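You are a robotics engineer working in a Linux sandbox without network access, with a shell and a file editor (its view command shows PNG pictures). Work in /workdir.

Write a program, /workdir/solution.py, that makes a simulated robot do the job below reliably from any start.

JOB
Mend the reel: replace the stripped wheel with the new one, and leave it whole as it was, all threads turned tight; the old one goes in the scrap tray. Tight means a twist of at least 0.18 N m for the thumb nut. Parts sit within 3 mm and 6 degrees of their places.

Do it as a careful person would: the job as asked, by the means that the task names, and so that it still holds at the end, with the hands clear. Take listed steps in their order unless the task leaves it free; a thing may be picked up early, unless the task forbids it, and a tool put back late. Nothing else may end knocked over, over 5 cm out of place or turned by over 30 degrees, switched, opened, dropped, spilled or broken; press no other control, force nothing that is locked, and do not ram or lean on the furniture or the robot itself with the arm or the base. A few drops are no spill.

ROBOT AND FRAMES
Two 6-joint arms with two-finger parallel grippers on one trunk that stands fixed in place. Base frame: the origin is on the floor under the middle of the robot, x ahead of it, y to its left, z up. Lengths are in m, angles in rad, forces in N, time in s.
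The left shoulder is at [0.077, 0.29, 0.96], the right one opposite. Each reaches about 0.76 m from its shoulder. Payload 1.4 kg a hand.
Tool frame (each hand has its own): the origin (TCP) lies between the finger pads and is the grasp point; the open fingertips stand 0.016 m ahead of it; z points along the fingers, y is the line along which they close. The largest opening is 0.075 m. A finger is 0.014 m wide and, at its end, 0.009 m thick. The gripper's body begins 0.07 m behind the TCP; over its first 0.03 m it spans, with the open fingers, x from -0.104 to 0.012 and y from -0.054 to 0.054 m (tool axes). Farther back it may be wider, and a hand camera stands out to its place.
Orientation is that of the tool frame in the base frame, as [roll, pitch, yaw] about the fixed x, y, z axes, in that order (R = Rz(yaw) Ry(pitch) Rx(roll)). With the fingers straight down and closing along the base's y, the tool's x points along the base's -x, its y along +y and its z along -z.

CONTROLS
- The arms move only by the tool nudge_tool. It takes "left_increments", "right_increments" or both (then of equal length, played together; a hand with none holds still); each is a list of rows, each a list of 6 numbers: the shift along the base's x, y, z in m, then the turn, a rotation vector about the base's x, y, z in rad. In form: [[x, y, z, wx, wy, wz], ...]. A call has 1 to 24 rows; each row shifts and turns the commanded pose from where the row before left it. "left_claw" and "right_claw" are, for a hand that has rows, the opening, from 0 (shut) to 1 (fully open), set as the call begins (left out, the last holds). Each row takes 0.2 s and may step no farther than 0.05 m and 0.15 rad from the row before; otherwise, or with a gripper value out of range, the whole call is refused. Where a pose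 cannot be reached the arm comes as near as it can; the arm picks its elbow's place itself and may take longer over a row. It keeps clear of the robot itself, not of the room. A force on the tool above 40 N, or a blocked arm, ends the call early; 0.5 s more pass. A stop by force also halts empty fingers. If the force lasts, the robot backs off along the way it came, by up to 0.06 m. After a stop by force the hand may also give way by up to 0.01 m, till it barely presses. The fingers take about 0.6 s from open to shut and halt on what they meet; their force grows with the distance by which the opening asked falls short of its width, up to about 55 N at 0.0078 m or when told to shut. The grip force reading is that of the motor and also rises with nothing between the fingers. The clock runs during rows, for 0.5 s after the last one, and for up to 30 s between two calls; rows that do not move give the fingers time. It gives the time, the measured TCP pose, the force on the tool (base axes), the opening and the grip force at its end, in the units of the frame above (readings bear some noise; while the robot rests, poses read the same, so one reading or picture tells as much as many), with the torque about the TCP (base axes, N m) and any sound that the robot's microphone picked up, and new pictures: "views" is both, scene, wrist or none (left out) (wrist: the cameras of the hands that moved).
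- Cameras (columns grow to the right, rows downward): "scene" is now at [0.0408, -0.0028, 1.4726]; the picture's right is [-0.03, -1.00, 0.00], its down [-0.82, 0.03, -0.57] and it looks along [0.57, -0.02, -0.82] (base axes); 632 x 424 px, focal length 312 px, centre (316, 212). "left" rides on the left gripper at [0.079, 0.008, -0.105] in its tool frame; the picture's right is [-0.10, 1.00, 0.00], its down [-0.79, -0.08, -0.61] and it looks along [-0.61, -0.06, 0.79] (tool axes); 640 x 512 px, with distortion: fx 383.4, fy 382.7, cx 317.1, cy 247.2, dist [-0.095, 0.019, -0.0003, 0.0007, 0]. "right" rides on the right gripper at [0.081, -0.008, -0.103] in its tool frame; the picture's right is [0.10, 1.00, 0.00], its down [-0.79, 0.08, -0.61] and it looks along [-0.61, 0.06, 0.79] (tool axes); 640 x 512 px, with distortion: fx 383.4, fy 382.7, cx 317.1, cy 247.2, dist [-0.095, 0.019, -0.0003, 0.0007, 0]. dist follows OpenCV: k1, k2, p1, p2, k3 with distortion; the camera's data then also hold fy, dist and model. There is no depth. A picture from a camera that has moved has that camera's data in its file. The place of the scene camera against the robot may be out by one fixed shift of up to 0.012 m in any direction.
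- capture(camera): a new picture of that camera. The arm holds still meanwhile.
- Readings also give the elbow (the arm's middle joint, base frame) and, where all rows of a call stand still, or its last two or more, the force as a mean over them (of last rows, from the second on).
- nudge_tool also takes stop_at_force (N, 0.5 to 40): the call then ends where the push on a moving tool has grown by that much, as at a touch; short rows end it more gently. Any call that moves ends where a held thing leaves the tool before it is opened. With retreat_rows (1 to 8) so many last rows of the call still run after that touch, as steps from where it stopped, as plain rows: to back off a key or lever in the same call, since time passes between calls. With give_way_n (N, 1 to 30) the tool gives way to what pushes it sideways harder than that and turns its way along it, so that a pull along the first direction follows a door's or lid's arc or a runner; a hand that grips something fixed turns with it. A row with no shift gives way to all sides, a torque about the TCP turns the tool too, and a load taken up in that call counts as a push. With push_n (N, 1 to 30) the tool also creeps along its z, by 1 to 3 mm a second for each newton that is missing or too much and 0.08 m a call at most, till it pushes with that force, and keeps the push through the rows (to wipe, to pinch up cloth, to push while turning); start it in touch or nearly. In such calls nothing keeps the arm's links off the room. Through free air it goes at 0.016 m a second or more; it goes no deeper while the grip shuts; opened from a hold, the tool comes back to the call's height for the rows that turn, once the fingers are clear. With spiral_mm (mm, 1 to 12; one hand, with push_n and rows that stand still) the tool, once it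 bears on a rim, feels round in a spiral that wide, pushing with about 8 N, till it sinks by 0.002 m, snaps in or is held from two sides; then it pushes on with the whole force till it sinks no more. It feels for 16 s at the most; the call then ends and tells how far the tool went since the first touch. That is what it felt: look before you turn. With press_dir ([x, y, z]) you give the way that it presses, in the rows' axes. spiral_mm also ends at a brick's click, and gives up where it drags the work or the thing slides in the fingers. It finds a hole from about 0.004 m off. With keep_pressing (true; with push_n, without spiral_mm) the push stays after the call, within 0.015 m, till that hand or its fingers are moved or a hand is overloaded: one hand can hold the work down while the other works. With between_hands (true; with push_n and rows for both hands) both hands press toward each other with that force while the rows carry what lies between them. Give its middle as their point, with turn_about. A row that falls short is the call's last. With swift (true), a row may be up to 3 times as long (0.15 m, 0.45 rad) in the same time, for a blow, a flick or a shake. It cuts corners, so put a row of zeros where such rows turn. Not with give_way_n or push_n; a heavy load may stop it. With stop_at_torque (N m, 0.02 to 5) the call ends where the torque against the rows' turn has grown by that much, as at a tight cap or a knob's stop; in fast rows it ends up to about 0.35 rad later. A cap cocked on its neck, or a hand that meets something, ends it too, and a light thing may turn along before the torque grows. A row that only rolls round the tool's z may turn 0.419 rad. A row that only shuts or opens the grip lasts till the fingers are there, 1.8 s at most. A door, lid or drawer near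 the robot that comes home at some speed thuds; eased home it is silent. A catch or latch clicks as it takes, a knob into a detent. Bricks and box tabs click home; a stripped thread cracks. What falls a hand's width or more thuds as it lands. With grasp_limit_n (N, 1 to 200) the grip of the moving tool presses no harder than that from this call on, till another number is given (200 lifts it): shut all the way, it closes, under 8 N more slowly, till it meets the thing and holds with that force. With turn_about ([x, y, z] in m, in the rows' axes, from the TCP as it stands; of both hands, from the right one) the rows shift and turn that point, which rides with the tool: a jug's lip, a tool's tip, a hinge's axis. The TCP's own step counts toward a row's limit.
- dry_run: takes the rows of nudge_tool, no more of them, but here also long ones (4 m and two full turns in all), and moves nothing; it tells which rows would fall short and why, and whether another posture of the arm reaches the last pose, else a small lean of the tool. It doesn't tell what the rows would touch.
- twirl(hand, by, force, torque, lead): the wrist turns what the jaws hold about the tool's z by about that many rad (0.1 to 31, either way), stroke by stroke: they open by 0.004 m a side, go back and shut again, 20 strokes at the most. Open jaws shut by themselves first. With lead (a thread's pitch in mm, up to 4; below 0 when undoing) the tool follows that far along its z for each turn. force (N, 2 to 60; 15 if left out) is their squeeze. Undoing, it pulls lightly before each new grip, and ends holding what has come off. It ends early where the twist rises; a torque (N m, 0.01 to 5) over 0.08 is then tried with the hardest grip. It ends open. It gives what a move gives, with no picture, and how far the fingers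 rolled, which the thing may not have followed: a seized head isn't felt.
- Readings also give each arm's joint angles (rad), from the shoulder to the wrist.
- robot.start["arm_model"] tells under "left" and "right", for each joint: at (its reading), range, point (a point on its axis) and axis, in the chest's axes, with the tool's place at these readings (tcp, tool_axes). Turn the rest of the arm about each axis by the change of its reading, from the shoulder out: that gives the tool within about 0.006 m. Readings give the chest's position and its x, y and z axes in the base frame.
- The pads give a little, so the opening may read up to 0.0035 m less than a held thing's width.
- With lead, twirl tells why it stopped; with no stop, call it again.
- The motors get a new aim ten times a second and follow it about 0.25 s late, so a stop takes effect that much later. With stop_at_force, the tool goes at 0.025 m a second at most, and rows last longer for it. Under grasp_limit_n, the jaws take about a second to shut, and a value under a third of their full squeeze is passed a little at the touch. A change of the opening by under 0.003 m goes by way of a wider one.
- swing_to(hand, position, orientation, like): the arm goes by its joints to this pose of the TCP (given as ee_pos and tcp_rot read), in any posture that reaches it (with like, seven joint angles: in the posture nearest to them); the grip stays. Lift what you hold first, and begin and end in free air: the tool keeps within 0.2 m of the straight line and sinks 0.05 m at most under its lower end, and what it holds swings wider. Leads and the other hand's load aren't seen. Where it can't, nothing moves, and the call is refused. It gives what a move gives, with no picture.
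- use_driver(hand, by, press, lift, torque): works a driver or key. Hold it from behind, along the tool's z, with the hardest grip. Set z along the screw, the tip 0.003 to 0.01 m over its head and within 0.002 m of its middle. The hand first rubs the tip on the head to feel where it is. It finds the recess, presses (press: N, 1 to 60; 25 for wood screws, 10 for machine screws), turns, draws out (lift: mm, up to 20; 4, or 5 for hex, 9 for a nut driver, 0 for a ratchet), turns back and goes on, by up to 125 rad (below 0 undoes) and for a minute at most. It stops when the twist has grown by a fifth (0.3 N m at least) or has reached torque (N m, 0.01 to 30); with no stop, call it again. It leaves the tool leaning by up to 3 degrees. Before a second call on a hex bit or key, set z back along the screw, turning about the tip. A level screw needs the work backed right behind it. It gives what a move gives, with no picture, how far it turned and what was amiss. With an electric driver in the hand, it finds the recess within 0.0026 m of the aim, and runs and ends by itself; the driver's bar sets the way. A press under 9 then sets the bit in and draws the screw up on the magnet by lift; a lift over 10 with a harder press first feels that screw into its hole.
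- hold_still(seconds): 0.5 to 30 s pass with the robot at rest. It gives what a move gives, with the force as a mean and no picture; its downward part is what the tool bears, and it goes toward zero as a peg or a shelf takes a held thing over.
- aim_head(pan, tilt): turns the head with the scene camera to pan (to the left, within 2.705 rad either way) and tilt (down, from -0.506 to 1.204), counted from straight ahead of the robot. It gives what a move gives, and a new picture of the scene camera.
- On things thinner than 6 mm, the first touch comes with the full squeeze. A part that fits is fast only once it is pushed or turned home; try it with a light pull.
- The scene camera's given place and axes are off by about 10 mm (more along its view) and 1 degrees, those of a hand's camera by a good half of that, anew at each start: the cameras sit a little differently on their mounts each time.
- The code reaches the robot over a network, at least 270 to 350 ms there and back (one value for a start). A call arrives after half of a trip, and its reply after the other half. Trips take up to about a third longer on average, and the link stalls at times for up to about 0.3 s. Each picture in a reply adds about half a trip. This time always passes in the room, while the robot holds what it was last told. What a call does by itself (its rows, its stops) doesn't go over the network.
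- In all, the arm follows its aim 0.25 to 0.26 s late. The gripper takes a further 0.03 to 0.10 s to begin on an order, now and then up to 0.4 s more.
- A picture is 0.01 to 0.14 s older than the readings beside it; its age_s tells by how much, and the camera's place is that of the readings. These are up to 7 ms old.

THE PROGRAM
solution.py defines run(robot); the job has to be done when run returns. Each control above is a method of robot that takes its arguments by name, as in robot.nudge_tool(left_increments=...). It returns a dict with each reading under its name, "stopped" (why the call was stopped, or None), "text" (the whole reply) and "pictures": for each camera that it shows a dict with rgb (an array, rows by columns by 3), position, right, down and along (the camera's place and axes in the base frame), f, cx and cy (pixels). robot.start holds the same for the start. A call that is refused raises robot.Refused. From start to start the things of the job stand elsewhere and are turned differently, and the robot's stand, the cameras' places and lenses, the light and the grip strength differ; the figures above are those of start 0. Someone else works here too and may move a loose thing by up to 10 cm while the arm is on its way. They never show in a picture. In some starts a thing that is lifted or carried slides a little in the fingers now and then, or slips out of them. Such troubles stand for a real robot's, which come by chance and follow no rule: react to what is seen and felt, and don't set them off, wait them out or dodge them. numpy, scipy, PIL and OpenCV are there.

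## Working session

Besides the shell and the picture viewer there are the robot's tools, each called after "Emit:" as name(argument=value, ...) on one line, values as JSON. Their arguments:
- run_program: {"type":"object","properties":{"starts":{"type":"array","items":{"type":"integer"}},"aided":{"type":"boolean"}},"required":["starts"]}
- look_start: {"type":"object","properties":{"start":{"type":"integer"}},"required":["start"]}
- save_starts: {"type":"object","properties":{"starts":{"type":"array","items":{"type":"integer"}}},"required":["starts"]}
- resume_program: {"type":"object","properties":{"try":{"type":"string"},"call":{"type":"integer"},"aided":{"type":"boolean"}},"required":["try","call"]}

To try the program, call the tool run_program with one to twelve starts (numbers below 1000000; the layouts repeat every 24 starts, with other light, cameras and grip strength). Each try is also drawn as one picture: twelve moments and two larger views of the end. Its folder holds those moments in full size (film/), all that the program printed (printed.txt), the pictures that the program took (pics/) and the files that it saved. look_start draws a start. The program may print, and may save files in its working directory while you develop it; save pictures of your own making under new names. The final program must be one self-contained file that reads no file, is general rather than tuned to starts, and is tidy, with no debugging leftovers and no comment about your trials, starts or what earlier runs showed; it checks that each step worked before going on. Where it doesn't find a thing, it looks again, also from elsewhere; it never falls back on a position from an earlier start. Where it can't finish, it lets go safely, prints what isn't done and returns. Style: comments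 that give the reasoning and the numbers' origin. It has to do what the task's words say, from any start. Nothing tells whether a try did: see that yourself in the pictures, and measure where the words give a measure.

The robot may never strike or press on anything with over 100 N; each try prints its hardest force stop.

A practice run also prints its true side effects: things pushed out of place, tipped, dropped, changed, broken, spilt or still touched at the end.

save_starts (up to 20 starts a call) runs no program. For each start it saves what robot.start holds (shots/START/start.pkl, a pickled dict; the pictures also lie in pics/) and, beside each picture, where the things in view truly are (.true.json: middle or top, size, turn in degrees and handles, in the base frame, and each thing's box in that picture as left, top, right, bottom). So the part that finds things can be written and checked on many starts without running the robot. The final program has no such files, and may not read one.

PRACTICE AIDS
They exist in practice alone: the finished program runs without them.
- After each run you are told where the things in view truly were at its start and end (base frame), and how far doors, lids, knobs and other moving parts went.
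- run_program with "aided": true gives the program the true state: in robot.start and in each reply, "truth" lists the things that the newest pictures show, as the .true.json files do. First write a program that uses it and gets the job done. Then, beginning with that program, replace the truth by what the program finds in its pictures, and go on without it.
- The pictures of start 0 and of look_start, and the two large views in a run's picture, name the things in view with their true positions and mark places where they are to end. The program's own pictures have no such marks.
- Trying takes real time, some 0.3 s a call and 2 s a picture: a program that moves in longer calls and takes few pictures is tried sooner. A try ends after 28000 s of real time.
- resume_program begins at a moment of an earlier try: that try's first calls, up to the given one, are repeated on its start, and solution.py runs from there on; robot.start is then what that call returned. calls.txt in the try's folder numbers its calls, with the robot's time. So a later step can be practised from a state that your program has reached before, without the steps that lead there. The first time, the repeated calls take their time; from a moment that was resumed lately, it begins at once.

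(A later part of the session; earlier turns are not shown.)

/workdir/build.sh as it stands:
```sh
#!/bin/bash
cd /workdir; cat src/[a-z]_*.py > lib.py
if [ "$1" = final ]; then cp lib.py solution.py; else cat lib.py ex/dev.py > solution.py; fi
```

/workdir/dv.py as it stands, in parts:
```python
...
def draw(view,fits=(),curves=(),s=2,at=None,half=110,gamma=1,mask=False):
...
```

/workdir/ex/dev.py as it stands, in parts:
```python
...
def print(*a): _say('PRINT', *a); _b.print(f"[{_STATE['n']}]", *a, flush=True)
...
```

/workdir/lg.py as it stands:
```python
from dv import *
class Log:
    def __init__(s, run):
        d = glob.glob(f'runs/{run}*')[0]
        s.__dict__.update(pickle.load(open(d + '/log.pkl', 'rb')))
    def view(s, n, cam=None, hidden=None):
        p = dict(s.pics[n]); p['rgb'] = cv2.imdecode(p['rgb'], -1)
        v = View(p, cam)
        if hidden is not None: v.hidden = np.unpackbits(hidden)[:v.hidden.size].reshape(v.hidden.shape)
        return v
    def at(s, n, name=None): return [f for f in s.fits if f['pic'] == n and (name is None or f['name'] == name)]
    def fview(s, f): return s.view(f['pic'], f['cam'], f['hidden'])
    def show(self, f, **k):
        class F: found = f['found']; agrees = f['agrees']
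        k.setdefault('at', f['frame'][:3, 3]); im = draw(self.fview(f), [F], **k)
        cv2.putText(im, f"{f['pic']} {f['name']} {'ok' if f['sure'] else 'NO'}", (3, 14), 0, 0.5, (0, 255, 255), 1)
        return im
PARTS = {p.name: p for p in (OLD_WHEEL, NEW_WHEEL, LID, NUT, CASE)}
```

Emit:
run_program(starts=[9,13], aided=true)

```text
start 9: the program ran to its end; ended at 403 s after 174 calls; force stops 0; side effects: none; picture: runs/022_start9/film.png
truly, at the start (base frame, m): reel case middle [0.501, -0.07, 0.785], turned -90.0 degrees; new wheel middle [0.395, -0.055, 0.752], turned 39.0 degrees; reel lid middle [0.49, -0.07, 0.79], turned -90.0 degrees; thumb nut middle [0.49, -0.07, 0.809], turned -90.0 degrees; scrap tray top [0.6, 0.12, 0.744], turned -90.0 degrees; scrap tray middle [0.6, 0.12, 0.755], turned -90.0 degrees
truly, at the end (base frame, m): reel case middle [0.503, -0.07, 0.785], turned -90.0 degrees; new wheel middle [0.395, -0.055, 0.752], turned 39.0 degrees; reel lid middle [0.492, -0.069, 0.79], turned -89.0 degrees; thumb nut middle [0.492, -0.07, 0.817], turned -119.0 degrees; scrap tray top [0.6, 0.12, 0.744], turned -90.0 degrees; scrap tray middle [0.6, 0.12, 0.755], turned -90.0 degrees; leaflet middle [0.786, -0.083, 0.873], turned -87.0 degrees
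[103] -- gripped, then in by 0 tw 0.01 nut [0.491, -0.071, 0.817] 34 lid z 0.79
[106]   out tw -0.04 nut [0.491, -0.069, 0.817] 64 lid z 0.79
[112] -- gripped, then in by 2 tw 0.01 nut [0.492, -0.07, 0.817] 64 lid z 0.79
[114]   in tw 0.07 nut [0.492, -0.07, 0.817] 62 lid z 0.79
[117]   out tw -0.05 nut [0.492, -0.07, 0.819] 93 lid z 0.791
[123] -- gripped, then in by 4 tw 0.0 nut [0.491, -0.07, 0.817] 93 lid z 0.79
[125]   in tw 0.08 nut [0.492, -0.07, 0.817] 89 lid z 0.79
[128]   out tw -0.01 nut [0.492, -0.07, 0.817] 122 lid z 0.79
[134] -- gripped, then in by 8 tw 0.03 nut [0.491, -0.07, 0.818] 122 lid z 0.79
[136]   in tw 0.05 nut [0.492, -0.07, 0.818] 114 lid z 0.79
[139]   out tw -0.07 nut [0.492, -0.07, 0.817] 151 lid z 0.79
[145] -- gripped, then in by 15 tw 0.0 nut [0.492, -0.07, 0.817] 153 lid z 0.79
[147]   in tw 0.08 nut [0.492, -0.07, 0.817] 138 lid z 0.79
[150]   out tw -0.01 nut [0.492, -0.07, 0.817] -178 lid z 0.79
[156] -- gripped, then in by 30 tw -0.04 nut [0.492, -0.07, 0.817] -178 lid z 0.79
[158]   in tw 0.07 nut [0.492, -0.07, 0.817] 152 lid z 0.791
[161]   out tw -0.06 nut [0.492, -0.07, 0.817] -149 lid z 0.79
[167] -- gripped, then in by 60 tw 0.0 nut [0.492, -0.07, 0.817] -148 lid z 0.79
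[169]   in tw 0.06 nut [0.492, -0.07, 0.817] 152 lid z 0.791
[172]   out tw -0.08 nut [0.492, -0.07, 0.817] -119 lid z 0.79

start 13: the program ran to its end; ended at 395 s after 172 calls; force stops 0; side effects: none; picture: runs/022_start13/film.png
truly, at the start (base frame, m): reel case middle [0.401, -0.17, 0.785], turned -90.0 degrees; new wheel middle [0.48, -0.322, 0.752], turned 114.0 degrees; reel lid middle [0.39, -0.17, 0.79], turned -90.0 degrees; thumb nut middle [0.39, -0.17, 0.809], turned -90.0 degrees; scrap tray top [0.5, 0.02, 0.744], turned -90.0 degrees; scrap tray middle [0.5, 0.02, 0.755], turned -90.0 degrees; leaflet middle [0.698, -0.24, 0.873], turned -90.0 degrees
truly, at the end (base frame, m): reel case middle [0.402, -0.17, 0.785], turned -89.0 degrees; new wheel middle [0.48, -0.322, 0.752], turned 114.0 degrees; reel lid middle [0.391, -0.171, 0.79], turned -88.0 degrees; thumb nut middle [0.392, -0.17, 0.817], turned -164.0 degrees; scrap tray top [0.5, 0.02, 0.744], turned -90.0 degrees; scrap tray middle [0.5, 0.02, 0.755], turned -90.0 degrees; leaflet middle [0.698, -0.24, 0.873], turned -90.0 degrees
[101] -- gripped, then in by 0 tw 0.02 nut [0.39, -0.172, 0.817] 32 lid z 0.79
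[104]   out tw -0.04 nut [0.391, -0.171, 0.817] 62 lid z 0.79
[110] -- gripped, then in by 2 tw -0.01 nut [0.39, -0.171, 0.817] 61 lid z 0.79
[112]   in tw 0.05 nut [0.391, -0.171, 0.817] 60 lid z 0.79
[115]   out tw -0.07 nut [0.391, -0.171, 0.817] 91 lid z 0.79
[121] -- gripped, then in by 4 tw 0.03 nut [0.391, -0.171, 0.817] 91 lid z 0.79
[123]   in tw 0.07 nut [0.391, -0.171, 0.817] 87 lid z 0.79
[126]   out tw -0.05 nut [0.392, -0.171, 0.817] 120 lid z 0.79
[132] -- gripped, then in by 8 tw 0.02 nut [0.392, -0.17, 0.817] 120 lid z 0.79
[134]   in tw 0.05 nut [0.392, -0.17, 0.817] 112 lid z 0.79
[137]   out tw -0.04 nut [0.392, -0.17, 0.817] 150 lid z 0.79
[143] -- gripped, then in by 15 tw 0.01 nut [0.392, -0.17, 0.817] 150 lid z 0.79
[145]   in tw 0.08 nut [0.392, -0.17, 0.817] 135 lid z 0.791
[148]   out tw -0.07 nut [0.391, -0.17, 0.817] 138 lid z 0.791
[154] -- gripped, then in by 30 tw -0.08 nut [0.391, -0.17, 0.817] 138 lid z 0.79
[156]   in tw 0.05 nut [0.392, -0.17, 0.817] 108 lid z 0.791
[159]   out tw -0.07 nut [0.392, -0.17, 0.817] 167 lid z 0.79
[165] -- gripped, then in by 60 tw 0.0 nut [0.391, -0.17, 0.818] 166 lid z 0.79
[167]   in tw 0.05 nut [0.392, -0.17, 0.817] 106 lid z 0.791
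[170]   out tw -0.1 nut [0.392, -0.17, 0.817] -164 lid z 0.79
```

```bash
cd /workdir && cat > t17.py <<'EOF'
from lg import *
L=Log('021_start9')
ims=[]
for n,name in ((96,'thumb nut'),(102,'thumb nut'),(106,'lid'),(113,'thumb nut'),(117,None),(132,'thumb nut')):
    if name: f=L.at(n,name)[0]; v=L.fview(f); at=f['frame'][:3,3]*[1,1,0]+[0,0,L.at(102,'thumb nut')[0]['frame'][2,3]]
    else: v=L.view(n); at=np.array([.49,-.07,.81])
    ims.append(draw(v,s=2,half=110,at=at,gamma=0.6))
cv2.imwrite('o.png',np.vstack([np.hstack(ims[:3]),np.hstack(ims[3:])]))
for i in (97,98,103,104,105,115,116,134,135):
    name,k,r=L.log[i-1]
    print(i,name,{a:b for a,b in k.items() if 'incr' not in a},r['right_width'],r['right_finger_force'],r['right_force'],r['right_ft_torque'],[l for l in r['text'].split('\n') if not l.startswith(('left_','right_','chest','head','clock','right joints'))])
EOF
python t17.py
```

```text
97 nudge_tool {'grasp_limit_n': 30.0, 'right_claw': 0.0} 0.0264 30.9 [4.7, 1.6, 2.5] [0.06, 0.09, 0.05] []
98 nudge_tool {} 0.0264 30.5 [-0.5, -0.5, 1.9] [-0.03, -0.01, -0.04] []
103 nudge_tool {'grasp_limit_n': 30.0, 'right_claw': 0.0} 0.0265 30.6 [-5.1, -4.0, -0.3] [0.08, -0.05, 0.02] []
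104 nudge_tool {} 0.0257 27.7 [-4.5, -1.9, -0.8] [-0.09, -0.04, -0.55] []
105 nudge_tool {} 0.0257 27.8 [1.3, 1.2, -1.4] [-0.06, 0.03, -0.07] []
115 nudge_tool {'grasp_limit_n': 30.0, 'right_claw': 0.0} 0.0261 30.8 [-3.3, -2.1, -1.2] [0.04, -0.04, 0.0] []
116 nudge_tool {} 0.0 37.3 [6.2, 3.6, 1.4] [-0.04, 0.09, -0.01] ['stopped in row 15 (right hand): the held thing left the tool; the commanded pose is now the measured one']
134 nudge_tool {'grasp_limit_n': 30.0, 'right_claw': 0.0} 0.0265 29.9 [-4.7, -2.1, 0.0] [0.06, -0.04, -0.03] []
135 nudge_tool {} 0.0 39.9 [4.0, 1.5, 1.1] [0.05, -0.01, 0.08] ['stopped in row 16 (right hand): the held thing left the tool; the commanded pose is now the measured one']
```

View /workdir/o.png

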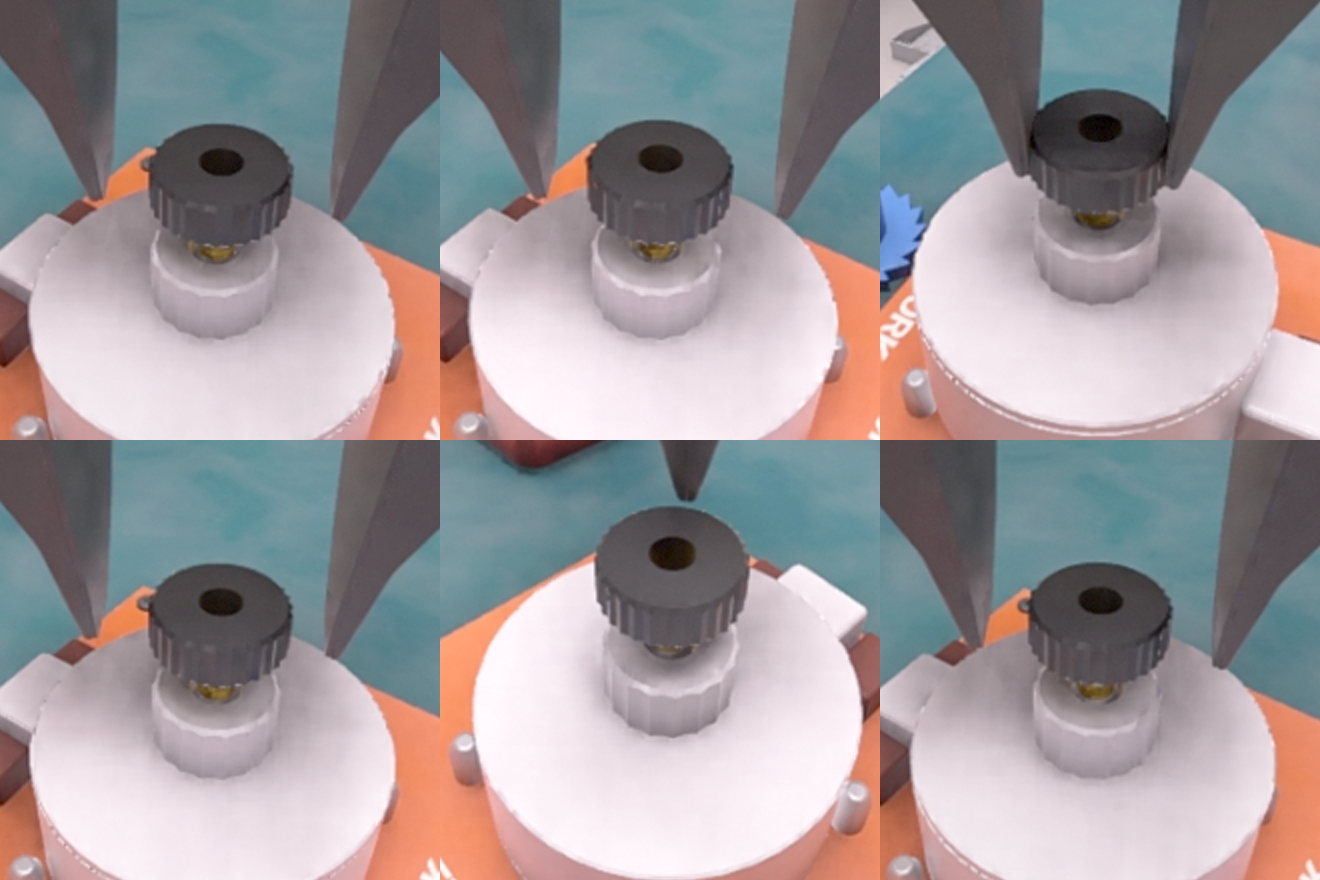

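```bash
cd /workdir && cat > solution.py <<'EOF'
import numpy as np
from scipy.spatial.transform import Rotation
def run(robot):
    st = {'r': robot.start}
    def show(tag):
        r = st['r']; c = robot.capture(camera='right'); t = {t['name']: t for t in c['truth'] if 'centre' in t}
        print(tag, 'tw', r['right_ft_torque'][2], 'w', r['right_width'], 'z', r['right_ee_pos'][2], 'yaw', round(r['right_tcp_rot'][2] * 57.3), r['stopped'] and r['stopped'][17:50], 'nut', t['thumb nut']['centre'][2], round(t['thumb nut']['yaw']), 'lid', t['reel lid']['centre'][2], flush=True)
    def by(deg, dz=0.0, **k):
        R = Rotation.from_euler('xyz', st['r']['right_tcp_rot']).as_matrix()
        n = int(abs(deg) / 6) + 1
        st['r'] = robot.nudge_tool(right_increments=[[0, 0, dz / n, 0, 0, deg / 57.3 / n]] * n + [[0] * 6], turn_about=(R @ [0, 0, 0.0095]).tolist(), **k)
        show(f'by {deg} dz {dz}')
    show('start')
    by(-10); by(-10); by(15); by(5)
    by(-45); by(40, stop_at_torque=0.2); by(5)
    by(-100); by(90, stop_at_torque=0.2); by(5); by(5)
    by(0, 0.012); by(0, 0.005)
EOF
```

```text
(no output)
```

Emit:
resume_program(try="021_start9", call=104, aided=true)

```text
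start 9: the program ran to its end; ended at 335 s after 27 calls; force stops 0; side effects: reel nut is still touched; picture: runs/023_start9/film.png
truly, at the start (base frame, m): reel case middle [0.501, -0.07, 0.785], turned -90.0 degrees; new wheel middle [0.395, -0.055, 0.752], turned 39.0 degrees; reel lid middle [0.49, -0.07, 0.79], turned -90.0 degrees; thumb nut middle [0.49, -0.07, 0.809], turned -90.0 degrees; scrap tray top [0.6, 0.12, 0.744], turned -90.0 degrees; scrap tray middle [0.6, 0.12, 0.755], turned -90.0 degrees
truly, at the end (base frame, m): reel case middle [0.501, -0.071, 0.785], turned -89.0 degrees; new wheel middle [0.395, -0.055, 0.752], turned 39.0 degrees; reel lid middle [0.491, -0.071, 0.79], turned -86.0 degrees; thumb nut middle [0.489, -0.071, 0.828], turned -164.0 degrees; scrap tray top [0.6, 0.12, 0.744], turned -90.0 degrees; scrap tray middle [0.6, 0.12, 0.755], turned -90.0 degrees; leaflet middle [0.786, -0.083, 0.873], turned -87.0 degrees
start tw -0.05 w 0.0263 z 0.833 yaw -63 None nut 0.817 -154 lid 0.79
by -10 dz 0.0 tw 0.02 w 0.0263 z 0.8333 yaw -73 None nut 0.817 -163 lid 0.79
by -10 dz 0.0 tw 0.1 w 0.0264 z 0.8333 yaw -82 None nut 0.817 -173 lid 0.791
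by 15 dz 0.0 tw -0.31 w 0.0264 z 0.8331 yaw -70 None nut 0.817 -165 lid 0.791
by 5 dz 0.0 tw -0.25 w 0.0263 z 0.833 yaw -65 None nut 0.817 -165 lid 0.791
by -45 dz 0.0 tw 0.07 w 0.0263 z 0.8333 yaw -107 None nut 0.817 152 lid 0.791
by 40 dz 0.0 tw -0.06 w 0.0263 z 0.8332 yaw -68 None nut 0.817 -169 lid 0.791
by 5 dz 0.0 tw -0.09 w 0.0263 z 0.8329 yaw -63 None nut 0.817 -163 lid 0.79
by -100 dz 0.0 tw 0.1 w 0.0263 z 0.833 yaw -163 None nut 0.817 97 lid 0.791
by 90 dz 0.0 tw -0.07 w 0.0263 z 0.8325 yaw -73 None nut 0.817 -174 lid 0.79
by 5 dz 0.0 tw -0.03 w 0.0263 z 0.8326 yaw -68 None nut 0.817 -169 lid 0.79
by 5 dz 0.0 tw -0.02 w 0.0263 z 0.8328 yaw -63 None nut 0.817 -164 lid 0.79
by 0 dz 0.012 tw -0.07 w 0.0263 z 0.8403 yaw -63 None nut 0.824 -164 lid 0.79
by 0 dz 0.005 tw -0.04 w 0.0263 z 0.8442 yaw -63 None nut 0.828 -164 lid 0.79
```

```bash
cd /workdir && grep -n -B14 -A6 "\[ 251 .*WIDE" runs/021_start10/printed.txt | grep -v plate | cut -c1-170; grep -n -B12 -A12 "\[ 171 .*WIDE" runs/021_start4/printed.txt | grep -v plate| cut -c1-170; for d in runs/021_start*; do grep -h -E "fit .*T\[" $d/printed.txt | awk '{t=$NF; sub("t","",t); if (t+0>=3) print}' | cut -c1-45,110-175 | head -3; done
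```

```text
344-[ 241  576.6]     fit new wheel      ok  n103 sh0.82 st0.6 at[ -82.63 -132.42    0.09] tilt[-1.01 -0.41] d[0.24 0.28 0.09]  T[ 407. -253.  752.] y147 t0
345-[ 243  582.0]       mv r  3 by[ -0.75  -0.21 -13.18] err[0.54 0.08 0.47] [-0.24 -0.31 -0.1 ] w40.2 tw-0.02 
347-[ 244  582.0]     fit new wheel      ok  n101 sh0.82 st0.2 at[ -82.63 -132.33   -0.05] tilt[-1.1  -0.38] d[-0.    0.09 -0.05]  T[ 407. -253.  752.] y147 t0
348-[ 245  584.9]       mv r  3 by[-0.54 -0.06 -6.58] err[ 0.41  0.21 -0.23] [ 0.14 -0.2   0.27] w40.2 tw-0.01 
349-[ 247  589.4]       mv r  5 by[ 0.  0. 12.] err[ 0.38 -0.05  0.51] [-0.11  0.17 -0.07] w22.2 tw0.01 
351-[ 248  589.4]     fit new wheel      ok  n74 sh0.87 st0.8 at[ -82.53 -132.55   12.23] tilt[-0.77 -0.22] d[-0.15 -0.21 -0.27]  T[ 407. -253.  765.] y147 t0
352-[ 249  593.2]       mv r  9 by[ 0.  0. 28.] err[-1.8  -0.05  0.35] [0.01 0.11 0.04] w22.0 tw0.02 
353-[ 249  593.2] set_on_post 0.388
354-[ 250  597.2]       mv r 14 by[ 84.92 130.92  46.46] err[0.55 0.82 0.3 ] [-0.19 -0.04  0.14] w22.0 tw-0.03 
355-[ 250  597.2] line_up 0.450 [0. 0. 0.] 0.001
357-[ 251  597.2]     fit new wheel      NO  n17 sh0.19 st1.8 at[ 0.24 -0.23 87.05] tilt[-0.34 -0.09] d[-0.66  0.   -0.6 ]  T[ 491. -120.  829.] y167 t1
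358:[ 251  597.2]     fit new wheel      ok  n79 sh0.77 st3.3 at[ 0.53 -0.28 76.55] tilt[0.46 0.08] d[ -0.37  -0.05 -11.09] WIDE T[ 491. -120.  829.] y167 t1
359-[ 251  597.2]     fit case           ok  n49 sh0.98 st1.2 at[0.5  0.97 0.03] tilt[0. 0.] d[0.36 2.13 0.03]  T[ 501. -119.  785.] y-91 t0
360-[ 252  600.8]       mv r  3 by[-0.28  1.07  2.43] err[ 0.23 -0.2  -4.33] [-0.08  0.21 -0.14] w22.0 tw-0.08 
361-[ 253  602.4]       mv r  3 by[-0.23  0.2   4.33] err[1.09 0.02 1.84] [ 0.16 -0.45 -0.2 ] w22.0 tw0.01 
362-[ 254  604.1]       mv r  3 by[-1.09 -0.02 -1.84] err[-1.03 -0.69 -0.01] [-0.26  0.41 -0.15] w22.0 tw0.02 
363-[ 255  605.8]       mv r  3 by[1.03 0.69 0.01] err[-0.73  0.    0.39] [-0.    0.3  -0.14] w22.0 tw0.00 
241-[ 163  414.1]       mv r  4 by[-0.18  0.23  9.8 ] err[ 0.2  -0.19 -0.85] [-0.07  0.26  0.01] w21.9 tw-0.02 
242-[ 164  415.9]       mv r  4 by[-0.2   0.19  9.36] err[-0.01 -0.21 -1.92] [-0.08  0.27 -0.  ] w21.9 tw0.00 
243-[ 165  417.9]       mv r  4 by[ 0.01  0.21 10.43] err[1.74 0.03 2.01] [ 0.14 -0.4   0.  ] w21.9 tw-0.02 
244-[ 166  419.7]       mv r  3 by[-1.74 -0.03  6.5 ] err[-0.61 -0.25  0.24] [ 0.08 -0.12  0.02] w21.9 tw-0.04 
245-[ 167  421.6]       mv r  4 by[0.61 0.25 8.28] err[-0.12 -0.19  0.88] [ 0.07 -0.1   0.05] w21.9 tw-0.02 
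246-[ 168  423.3]       mv r  3 by[0.12 0.19 7.63] err[ 0.11 -0.18  0.69] [ 0.05 -0.01  0.03] w21.9 tw0.04 
248-[ 169  423.3]     fit stripped wheel ok  n58 sh0.65 st0.7 at[-0.56 -0.3  86.3 ] tilt[ 0.1  -0.03] d[ 0.14 -0.01  0.19]  T[ 489. -170.  839.] y-89 t0
249-[ 169  423.3]     fit case           ok  n51 sh0.93 st1.0 at[-0.4  -0.17  0.04] tilt[-0. -0.] d[ 0.36 -0.01  0.04]  T[ 500. -170.  785.] y-90 t0
250-[ 169  423.3] set_in_tray [567.  -8. 772.]
251-[ 170  428.9]       mv r 17 by[ 85.4  175.81 -37.4 ] err[-0.19 -0.69  1.21] [ 0.1  -0.05 -0.07] w21.9 tw0.03 
252-[ 171  428.9]     fit stripped wheel ok  n50 sh0.52 st5.5 at[ 91.84 179.04  49.35] tilt[-16.57  -9.53] d[-0.87 -0.85 -2.67]  T[578.   7. 799.] y-77 t19
253:[ 171  428.9]     fit stripped wheel ok  n63 sh0.65 st1.3 at[ 93.42 180.11  48.01] tilt[-15.96  -8.88] d[ 0.71  0.21 -4.01] WIDE T[578.   7. 799.] y-77 t19
254-[ 171  428.9]     tray n44 sh0.92 d[-0.43 -1.15  2.31]
255-[ 172  432.9]       mv r  5 by[ -0.24  -0.45 -32.9 ] err[-2.19 -1.12 -0.7 ] [ 0.05  0.04 -0.16] w21.9 tw-0.04 
256-[ 172  432.9] lower [567.  -9. 775.]
257-[ 173  434.6]       mv r  3 by[ 2.19  1.12 -4.  ] err[-0.91 -0.52  1.04] [-0.08  0.09 -0.01] w21.9 tw0.00 contact
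258-[ 174  436.4]       mv r  3 by[ 0.91  0.52 -3.5 ] err[1.14 0.69 3.54] [ 0.11 -0.18 -0.07] w21.9 tw0.01 contact
259-[ 175  438.1]       mv r  3 by[-1.14 -0.69 -5.5 ] err[1.61 1.03 5.45] [ 0.22 -0.33 -0.04] w21.9 tw0.01 contact
260-[ 175  438.1]   lower -> 0.002
261-[ 178  443.6]       mv r  7 by[ 0.  0. 20.] err[ 0.3  0.2 -4.5] [-0.02  0.05 -0.  ] w34.0 tw0.00 
262-[ 179  446.3]       mv r  8 by[-0.3 -0.2 24.5] err[-0.2   0.04  0.79] [-0.    0.08  0.04] w34.0 tw0.01 
263-[ 179  446.3] move new wheel
264-[ 179  446.3] seek new wheel function
265-[ 179  446.3] look_over_bench 0
[ 172  432.6]     fit stripped wheel ok  n54 5 -0.18  0.11]  T[577. 103. 802.] y-77 t19
[ 222  538.1]     fit stripped wheel ok  n54 4 -0.05  0.03]  T[575.  55. 806.] y-73 t20
[ 174  441.7]     fit stripped wheel ok  n52 6 -0.15  0.69]  T[583. 105. 805.] y-69 t20
[ 191  482.7]     fit stripped wheel ok  n53 1 -0.07  0.7 ]  T[579.  55. 801.] y-74 t19
[ 171  428.9]     fit stripped wheel ok  n50 7 -0.85 -2.67]  T[578.   7. 799.] y-77 t19
[ 171  428.9]     fit stripped wheel ok  n63 1  0.21 -4.01] WIDE T[578.   7. 799.] y-77 t19
```

```bash
cd /workdir && sh build.sh && wc -l src/*.py ex/dev.py && cat src/d_arm.py
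```

```text
  167 src/a_geom.py
  230 src/b_vision.py
  251 src/c_models.py
  294 src/d_arm.py
  130 src/e_bench.py
  597 src/f_job.py
  100 ex/dev.py
 1769 total
# ------------------------------------------------------------------------------ one arm

class Trouble(Exception):
    """A step did not go as it should; the message says what was seen."""


class Misreading:
    """How far the tool truly is from where the motors read it, learnt from pictures of the plate.

    A Gaussian process: zero errors, sag and backlash of the joints and a shift of the whole scene hold
    everywhere, and a smaller share only in like postures. lash tells where in its backlash each joint
    stands, from -1 to 1.
    """

    ZERO = np.array([0.6, 0.8, 0.8, 2.0, 2.0, 2.5]) * DEG
    SAG = np.array([0, 1.2, 1.2, 2.0, 0, 0]) * DEG  # per metre of lever
    LOCAL = np.array([0.06, 0.07, 0.09, 0.18, 0.18, 0.2]) * DEG
    BACKLASH = np.array([2.5, 0.5, 0.5, 0.5, 1.5, 1.5]) * 1e-3  # the arm's weight takes it up in three joints

    def __init__(self, chain):
        self.chain, self.fixes = chain, []
        self.kernel, self.weights, self.backlash = None, None, np.zeros(6)

    def features(self, joints, lash):
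        tool, points, _ = self.chain.forward(joints)
        jacobian = self.chain.jacobian(joints)[1]
        levers = np.linalg.norm((tool[:3, 3] - points)[:, :2], axis=1)
        scene = np.c_[12 * MM * np.eye(6)[:, :3], np.r_[np.cross(UP, tool[:3, 3] - [0.45, 0, 0]), UP] * DEG]
        seat = np.kron(np.diag([1 * MM, 0.4 * DEG]), tool[:3, :3])
        return (np.c_[jacobian * self.BACKLASH * lash, jacobian * self.ZERO, jacobian * self.SAG * levers,
                      scene, seat], jacobian, joints)

    def likeness(self, one, other):
        near = np.exp(-0.5 * (((one[2] - other[2]) / [0.4, 0.3, 0.3, 0.4, 0.4, 0.9]) ** 2).sum())
        return one[0] @ other[0].T + (one[1] * near * self.LOCAL ** 2) @ other[1].T

    def learn(self, joints, lash, error, covariance):
        # Of the fixes from much the same posture only the latest stay, so that the list is short.
        alike = [fix for fix in self.fixes if np.abs(fix[0][2] - joints).max() < 0.05]
        kept = [fix for fix in self.fixes if not any(fix is old for old in alike[:-3])]
        self.fixes = kept[-30:] + [(self.features(joints, lash), error, covariance)]
        self.kernel = np.block([[self.likeness(one[0], other[0]) + (one[2] if one is other else 0)
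                                 for other in self.fixes] for one in self.fixes])
        self.weights = np.linalg.solve(self.kernel, np.concatenate([fix[1] for fix in self.fixes]))
        shares = self.weights @ np.concatenate([fix[0][0][:, :6] for fix in self.fixes])
        self.backlash = self.BACKLASH * shares.clip(0, 2)

    def expected(self, joints, lash):
        if not self.fixes:
            return np.zeros(6)
        here = self.features(joints, lash)
        return np.hstack([self.likeness(here, fix[0]) for fix in self.fixes]) @ self.weights

    def doubt(self, joints, lash):
        here = self.features(joints, lash)
        if not self.fixes:
            return self.likeness(here, here)
        cross = np.hstack([self.likeness(here, fix[0]) for fix in self.fixes])
        return self.likeness(here, here) - cross @ np.linalg.solve(self.kernel, cross.T)


class Friction:
    """How far the command has to lead each joint, tracked by a Kalman filter.

    A joint moves only once its command leads it by some play, which is its friction over its stiffness.
    The filter's other six states are the error in our count of the command, which sags and drifts.
    """

    SCATTER = np.r_[[0.6 * MM] * 3, [2.5e-3] * 3]  # of the tool, from one like move to the next
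    SAG = 8e-3  # a centimetre at the tool comes to about this in the joints

    def __init__(self):
        self.play = np.array([2.5, 12, 7.5, 3.7, 3.7, 4]) * 1e-3  # typical, in rad
        self.covariance = np.diag(np.r_[[self.SAG] * 6, 0.4 * self.play] ** 2)

    def lose_count(self):
        self.covariance[:6, :6] += np.eye(6) * self.SAG ** 2

    def drift(self, way, jacobian):
        shift, angle = np.linalg.norm(way[:3]), np.linalg.norm(way[3:])
        sigma = np.linalg.pinv(jacobian) * np.repeat([0.3 * MM + 0.003 * shift, 5e-4 + 0.001 * angle], 3)
        # Friction grows with the load on a joint, so the play changes with the posture.
        self.covariance += block_diag(sigma @ sigma.T, np.diag((self.play * (0.02 + min(shift, 0.1))) ** 2))

    def learn(self, ways, lead, jacobian):
        """Takes in the lead of the joints that ran; gives by how much the command was miscounted."""
        used = ways != 0
        scatter = np.linalg.pinv(jacobian) * self.SCATTER
        noise = (scatter @ scatter.T + 1e-6 * np.eye(6))[np.ix_(used, used)]
        slopes = np.c_[np.eye(6), np.diag(ways)][used]
        gain = self.covariance @ slopes.T @ np.linalg.inv(slopes @ self.covariance @ slopes.T + noise)
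        change = gain @ (lead - ways * self.play)[used]
        self.play = np.maximum(self.play + change[6:], 5e-4)
        self.covariance = self.covariance - gain @ slopes @ self.covariance
        return change[:6]


def line(start, goal, step, least=2):
    """Poses on the straight way to a goal, a row apart. The last rows slow down."""
    way = gap(goal, start)
    count = int(max(np.ceil(np.linalg.norm(way[:3]) / step), np.ceil(np.linalg.norm(way[3:]) / 0.1), least))
    return [moved(start, share * way) for share in eased(count)]


def eased(count):
    return np.r_[np.arange(1, count), count - 0.35, count] / count


class Arm:
    """Moves the true tool, not the read one, and makes up for the friction in the joints.

    Every path is worked out in the joints, and each joint is given its lead in the way that it runs.
    """

    LASH = 2.5e-3  # half of the backlash of the first joint, the only one where it counts for much
    STILL = np.array([0.7, 0.7, 0.8, 1.5, 1.5, 2.5]) * 1e-3  # a joint is not stirred for less: 0.3 mm at the tool

    def __init__(self, robot, side):
        self.robot, self.side = robot, side
        self.chain = Chain(robot.start, side)
        self.shoulder = self.chain.points[0]
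        self.misreading, self.friction = Misreading(self.chain), Friction()
        self.lash, self.part = np.zeros(6), None
        self.joints, self.seat, self.opening, self.twist, self.tool = None, None, FULL_OPENING, 0.0, None
        self.note(robot.start)
        self.aim = self.chain.tool_at(self.joints)

    def note(self, reply):
        """Takes in the readings. The tool's pose has more digits than the angles and sharpens them."""
        joints = np.array(reply[self.side + "_joint angles"])[self.chain.used]
        tool, jacobian = self.chain.jacobian(joints)
        read = pose(Rotation.from_euler("xyz", reply[self.side + "_tcp_rot"]).as_matrix(), reply[self.side + "_ee_pos"])
        weights = 1 / np.r_[[1e-4] * 3, [6e-4] * 3]
        joints = joints + np.linalg.lstsq(np.r_[jacobian * weights[:, None], np.eye(6) / 7e-4],
                                          np.r_[gap(read, tool) * weights, np.zeros(6)], rcond=None)[0]
        if self.joints is not None:
            self.lash = (self.lash - (joints - self.joints) / self.LASH).clip(-1, 1)
        self.joints = joints
        self.opening, self.twist = reply[self.side + "_width"], reply[self.side + "_ft_torque"][2]
        self.tool = self.true_tool()

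    def true_tool(self):
        return moved(self.chain.tool_at(self.joints), self.misreading.expected(self.joints, self.lash))

    @property
    def pinch(self):
        return carry(self.tool, PINCH)

    @property
    def doubt(self):
        return self.misreading.doubt(self.joints, self.lash)

    def correct(self, true_tool, covariance):
        self.misreading.learn(self.joints, self.lash, gap(true_tool, self.chain.tool_at(self.joints)), covariance)
        self.tool = self.true_tool()

    def joints_for(self, goal, joints, rounds=2):
        for _ in range(rounds):
            error = self.misreading.expected(joints, self.lash)
            joints = self.chain.solve(moved(goal, -error), joints)
            if joints is None:
                break
        return joints

    def reaches(self, goal):
        """Whether a pose is within reach, with 12 mm and some angle in every joint to spare."""
        outward = unit(goal[:3, 3] - self.shoulder)
        guess = np.array([bearing(outward), 0.6, 1.4, 0.6, np.pi / 2, 0])
        joints = self.joints_for(shifted(goal, 12 * MM * outward), self.chain.facing(guess, goal))
        return self.chain.slack(joints) > 0.07

    def send(self, rows, opening=None, **options):
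        options[self.side + "_increments"] = [[float(value) for value in row] for row in rows]
        if opening is not None:
            options[self.side + "_claw"] = float(opening / FULL_OPENING)
        before = self.tool
        reply = self.robot.nudge_tool(**options)
        self.note(reply)
        self.friction.drift(gap(self.tool, before), self.chain.jacobian(self.joints)[1])
        for row in rows:
            self.aim = moved(self.aim, row)
        if reply["stopped"]:  # the robot then takes the measured pose for its command
            self.aim = self.chain.tool_at(self.joints)
            self.friction.lose_count()
        if self.part and not self.holds(self.part):
            part, self.part = self.part, None
            raise Trouble(f"the {part.name} has slipped out of the fingers")
        return reply["stopped"]

    def rows_through(self, commands):
        aim, rows = self.aim, []
        for joints in commands:
            row = gap(self.chain.tool_at(joints), aim)
            parts = int(max(np.linalg.norm(row[:3]) / 0.048, np.linalg.norm(row[3:]) / 0.149)) + 1
            rows += [row / parts] * parts
            aim = moved(aim, row)
        return rows + [np.zeros(6)]

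    def follow(self, poses, free=True, **options):
        """Runs through poses; gives why the robot stopped on the way, if it did.

        Only a move in free air tells about the friction: in touch with something, a lead is a force.
        """
        joints = anchor = turned_at = self.joints
        ways, commands = np.zeros(6), []
        for goal in poses:
            joints = self.joints_for(goal, joints)
            if self.chain.slack(joints) < 0:
                raise Trouble(f"the {self.side} arm cannot reach {goal[:3, 3].round(3)}")
            change = joints - anchor
            turns = (np.abs(change) > self.STILL) & (ways * change <= 0)
            ways, turned_at = np.where(turns, np.sign(change), ways), np.where(turns, anchor, turned_at)
            anchor = np.where(ways * change > 0, joints, anchor)
            take_up = np.abs(ways) * (ways + self.lash) * self.misreading.backlash
            commands.append(anchor + take_up + ways * self.friction.play)
        rows = self.rows_through(commands)
        for first in range(0, len(rows), 24):
            stopped = self.send(rows[first:first + 24], **options)
            if stopped:
                return stopped
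        ran = ways * (self.joints - turned_at)
        self.lash = np.where(ran > 2 * self.LASH, -ways, self.lash)
        self.tool = self.true_tool()
        if free:
            telling = np.maximum(ran, ways * (anchor + take_up - turned_at)) > 1.2e-3
            miscount = self.friction.learn(ways * telling, commands[-1] - self.joints,
                                           self.chain.jacobian(self.joints)[1])
            self.aim = self.chain.tool_at(commands[-1] - miscount)
        return None

    def run(self, poses, **options):
        stopped = self.follow(poses, **options)
        if stopped:
            raise Trouble(f"the {self.side} arm was stopped: {stopped}")

    def go(self, goal, step=20 * MM):
        self.run(line(self.tool, goal, step))

    def miss(self, goal):
        """How far the pinch is from where it is at goal. Height counts half, a degree as half a mm."""
        return max(np.linalg.norm((carry(goal, PINCH) - self.pinch) * [1, 1, 0.5]),
                   np.linalg.norm(gap(goal, self.tool)[3:]) * 0.5 * MM / DEG)

    def settle(self, goal, within=0.8 * MM, tries=4):
        for _ in range(tries):
            if self.miss(goal) < within:
                break
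            self.go(goal, 6 * MM)

    def lower(self, goal, step=4 * MM, beyond=2.5 * MM):
        """Feels its way straight down to a pose and a little beyond; gives the height left above it.

        The arm gives by about 1.5 mm for each newton, so a step that is held up presses gently.
        """
        height, stalls = self.tool[2, 3] - goal[2, 3], 0
        for _ in range(40):
            if height < -beyond or stalls == 2:
                break
            stride = 5.5 * MM if stalls else np.clip(height, 3.5 * MM, step)
            self.run(line(self.tool, shifted(goal, (height - stride) * UP), 3 * MM), free=False)
            sunk, height = height - (self.tool[2, 3] - goal[2, 3]), self.tool[2, 3] - goal[2, 3]
            stalls = stalls + 1 if sunk < 0.3 * stride else 0
        return height

    def rise(self, height, step=8 * MM, free=True):
        """Goes straight up in steps, each of which takes back what the one before strayed."""
        start = self.tool
        for share in np.linspace(0, 1, int(np.ceil(height / step)) + 1)[1:]:
            self.run(line(self.tool, shifted(start, share * height * UP), 4 * MM), free=free)

    def open(self, opening):
        self.send([np.zeros(6)] * 3, opening)

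    def grasp(self, part, force):
        self.send([np.zeros(6)] * 4, 0.0, grasp_limit_n=force)
        self.part = part if self.holds(part) else None
        return self.part is part

    def release(self, opening):
        """First takes the command back to where the joints are, so that the hand does not jump."""
        self.part = None
        self.send(self.rows_through([self.joints])[:-1])
        self.open(opening)

    def holds(self, part):
        """The pads give, so a held part reads up to 3.5 mm under its width."""
        return part.width - 5 * MM < self.opening < part.width + 2.5 * MM

    def look(self):
        view = View(self.robot.capture(camera=self.side)["pictures"][self.side], self.tool @ self.seat)
        hide_gripper(view, self.tool, self.side, self.opening)
        return view
```

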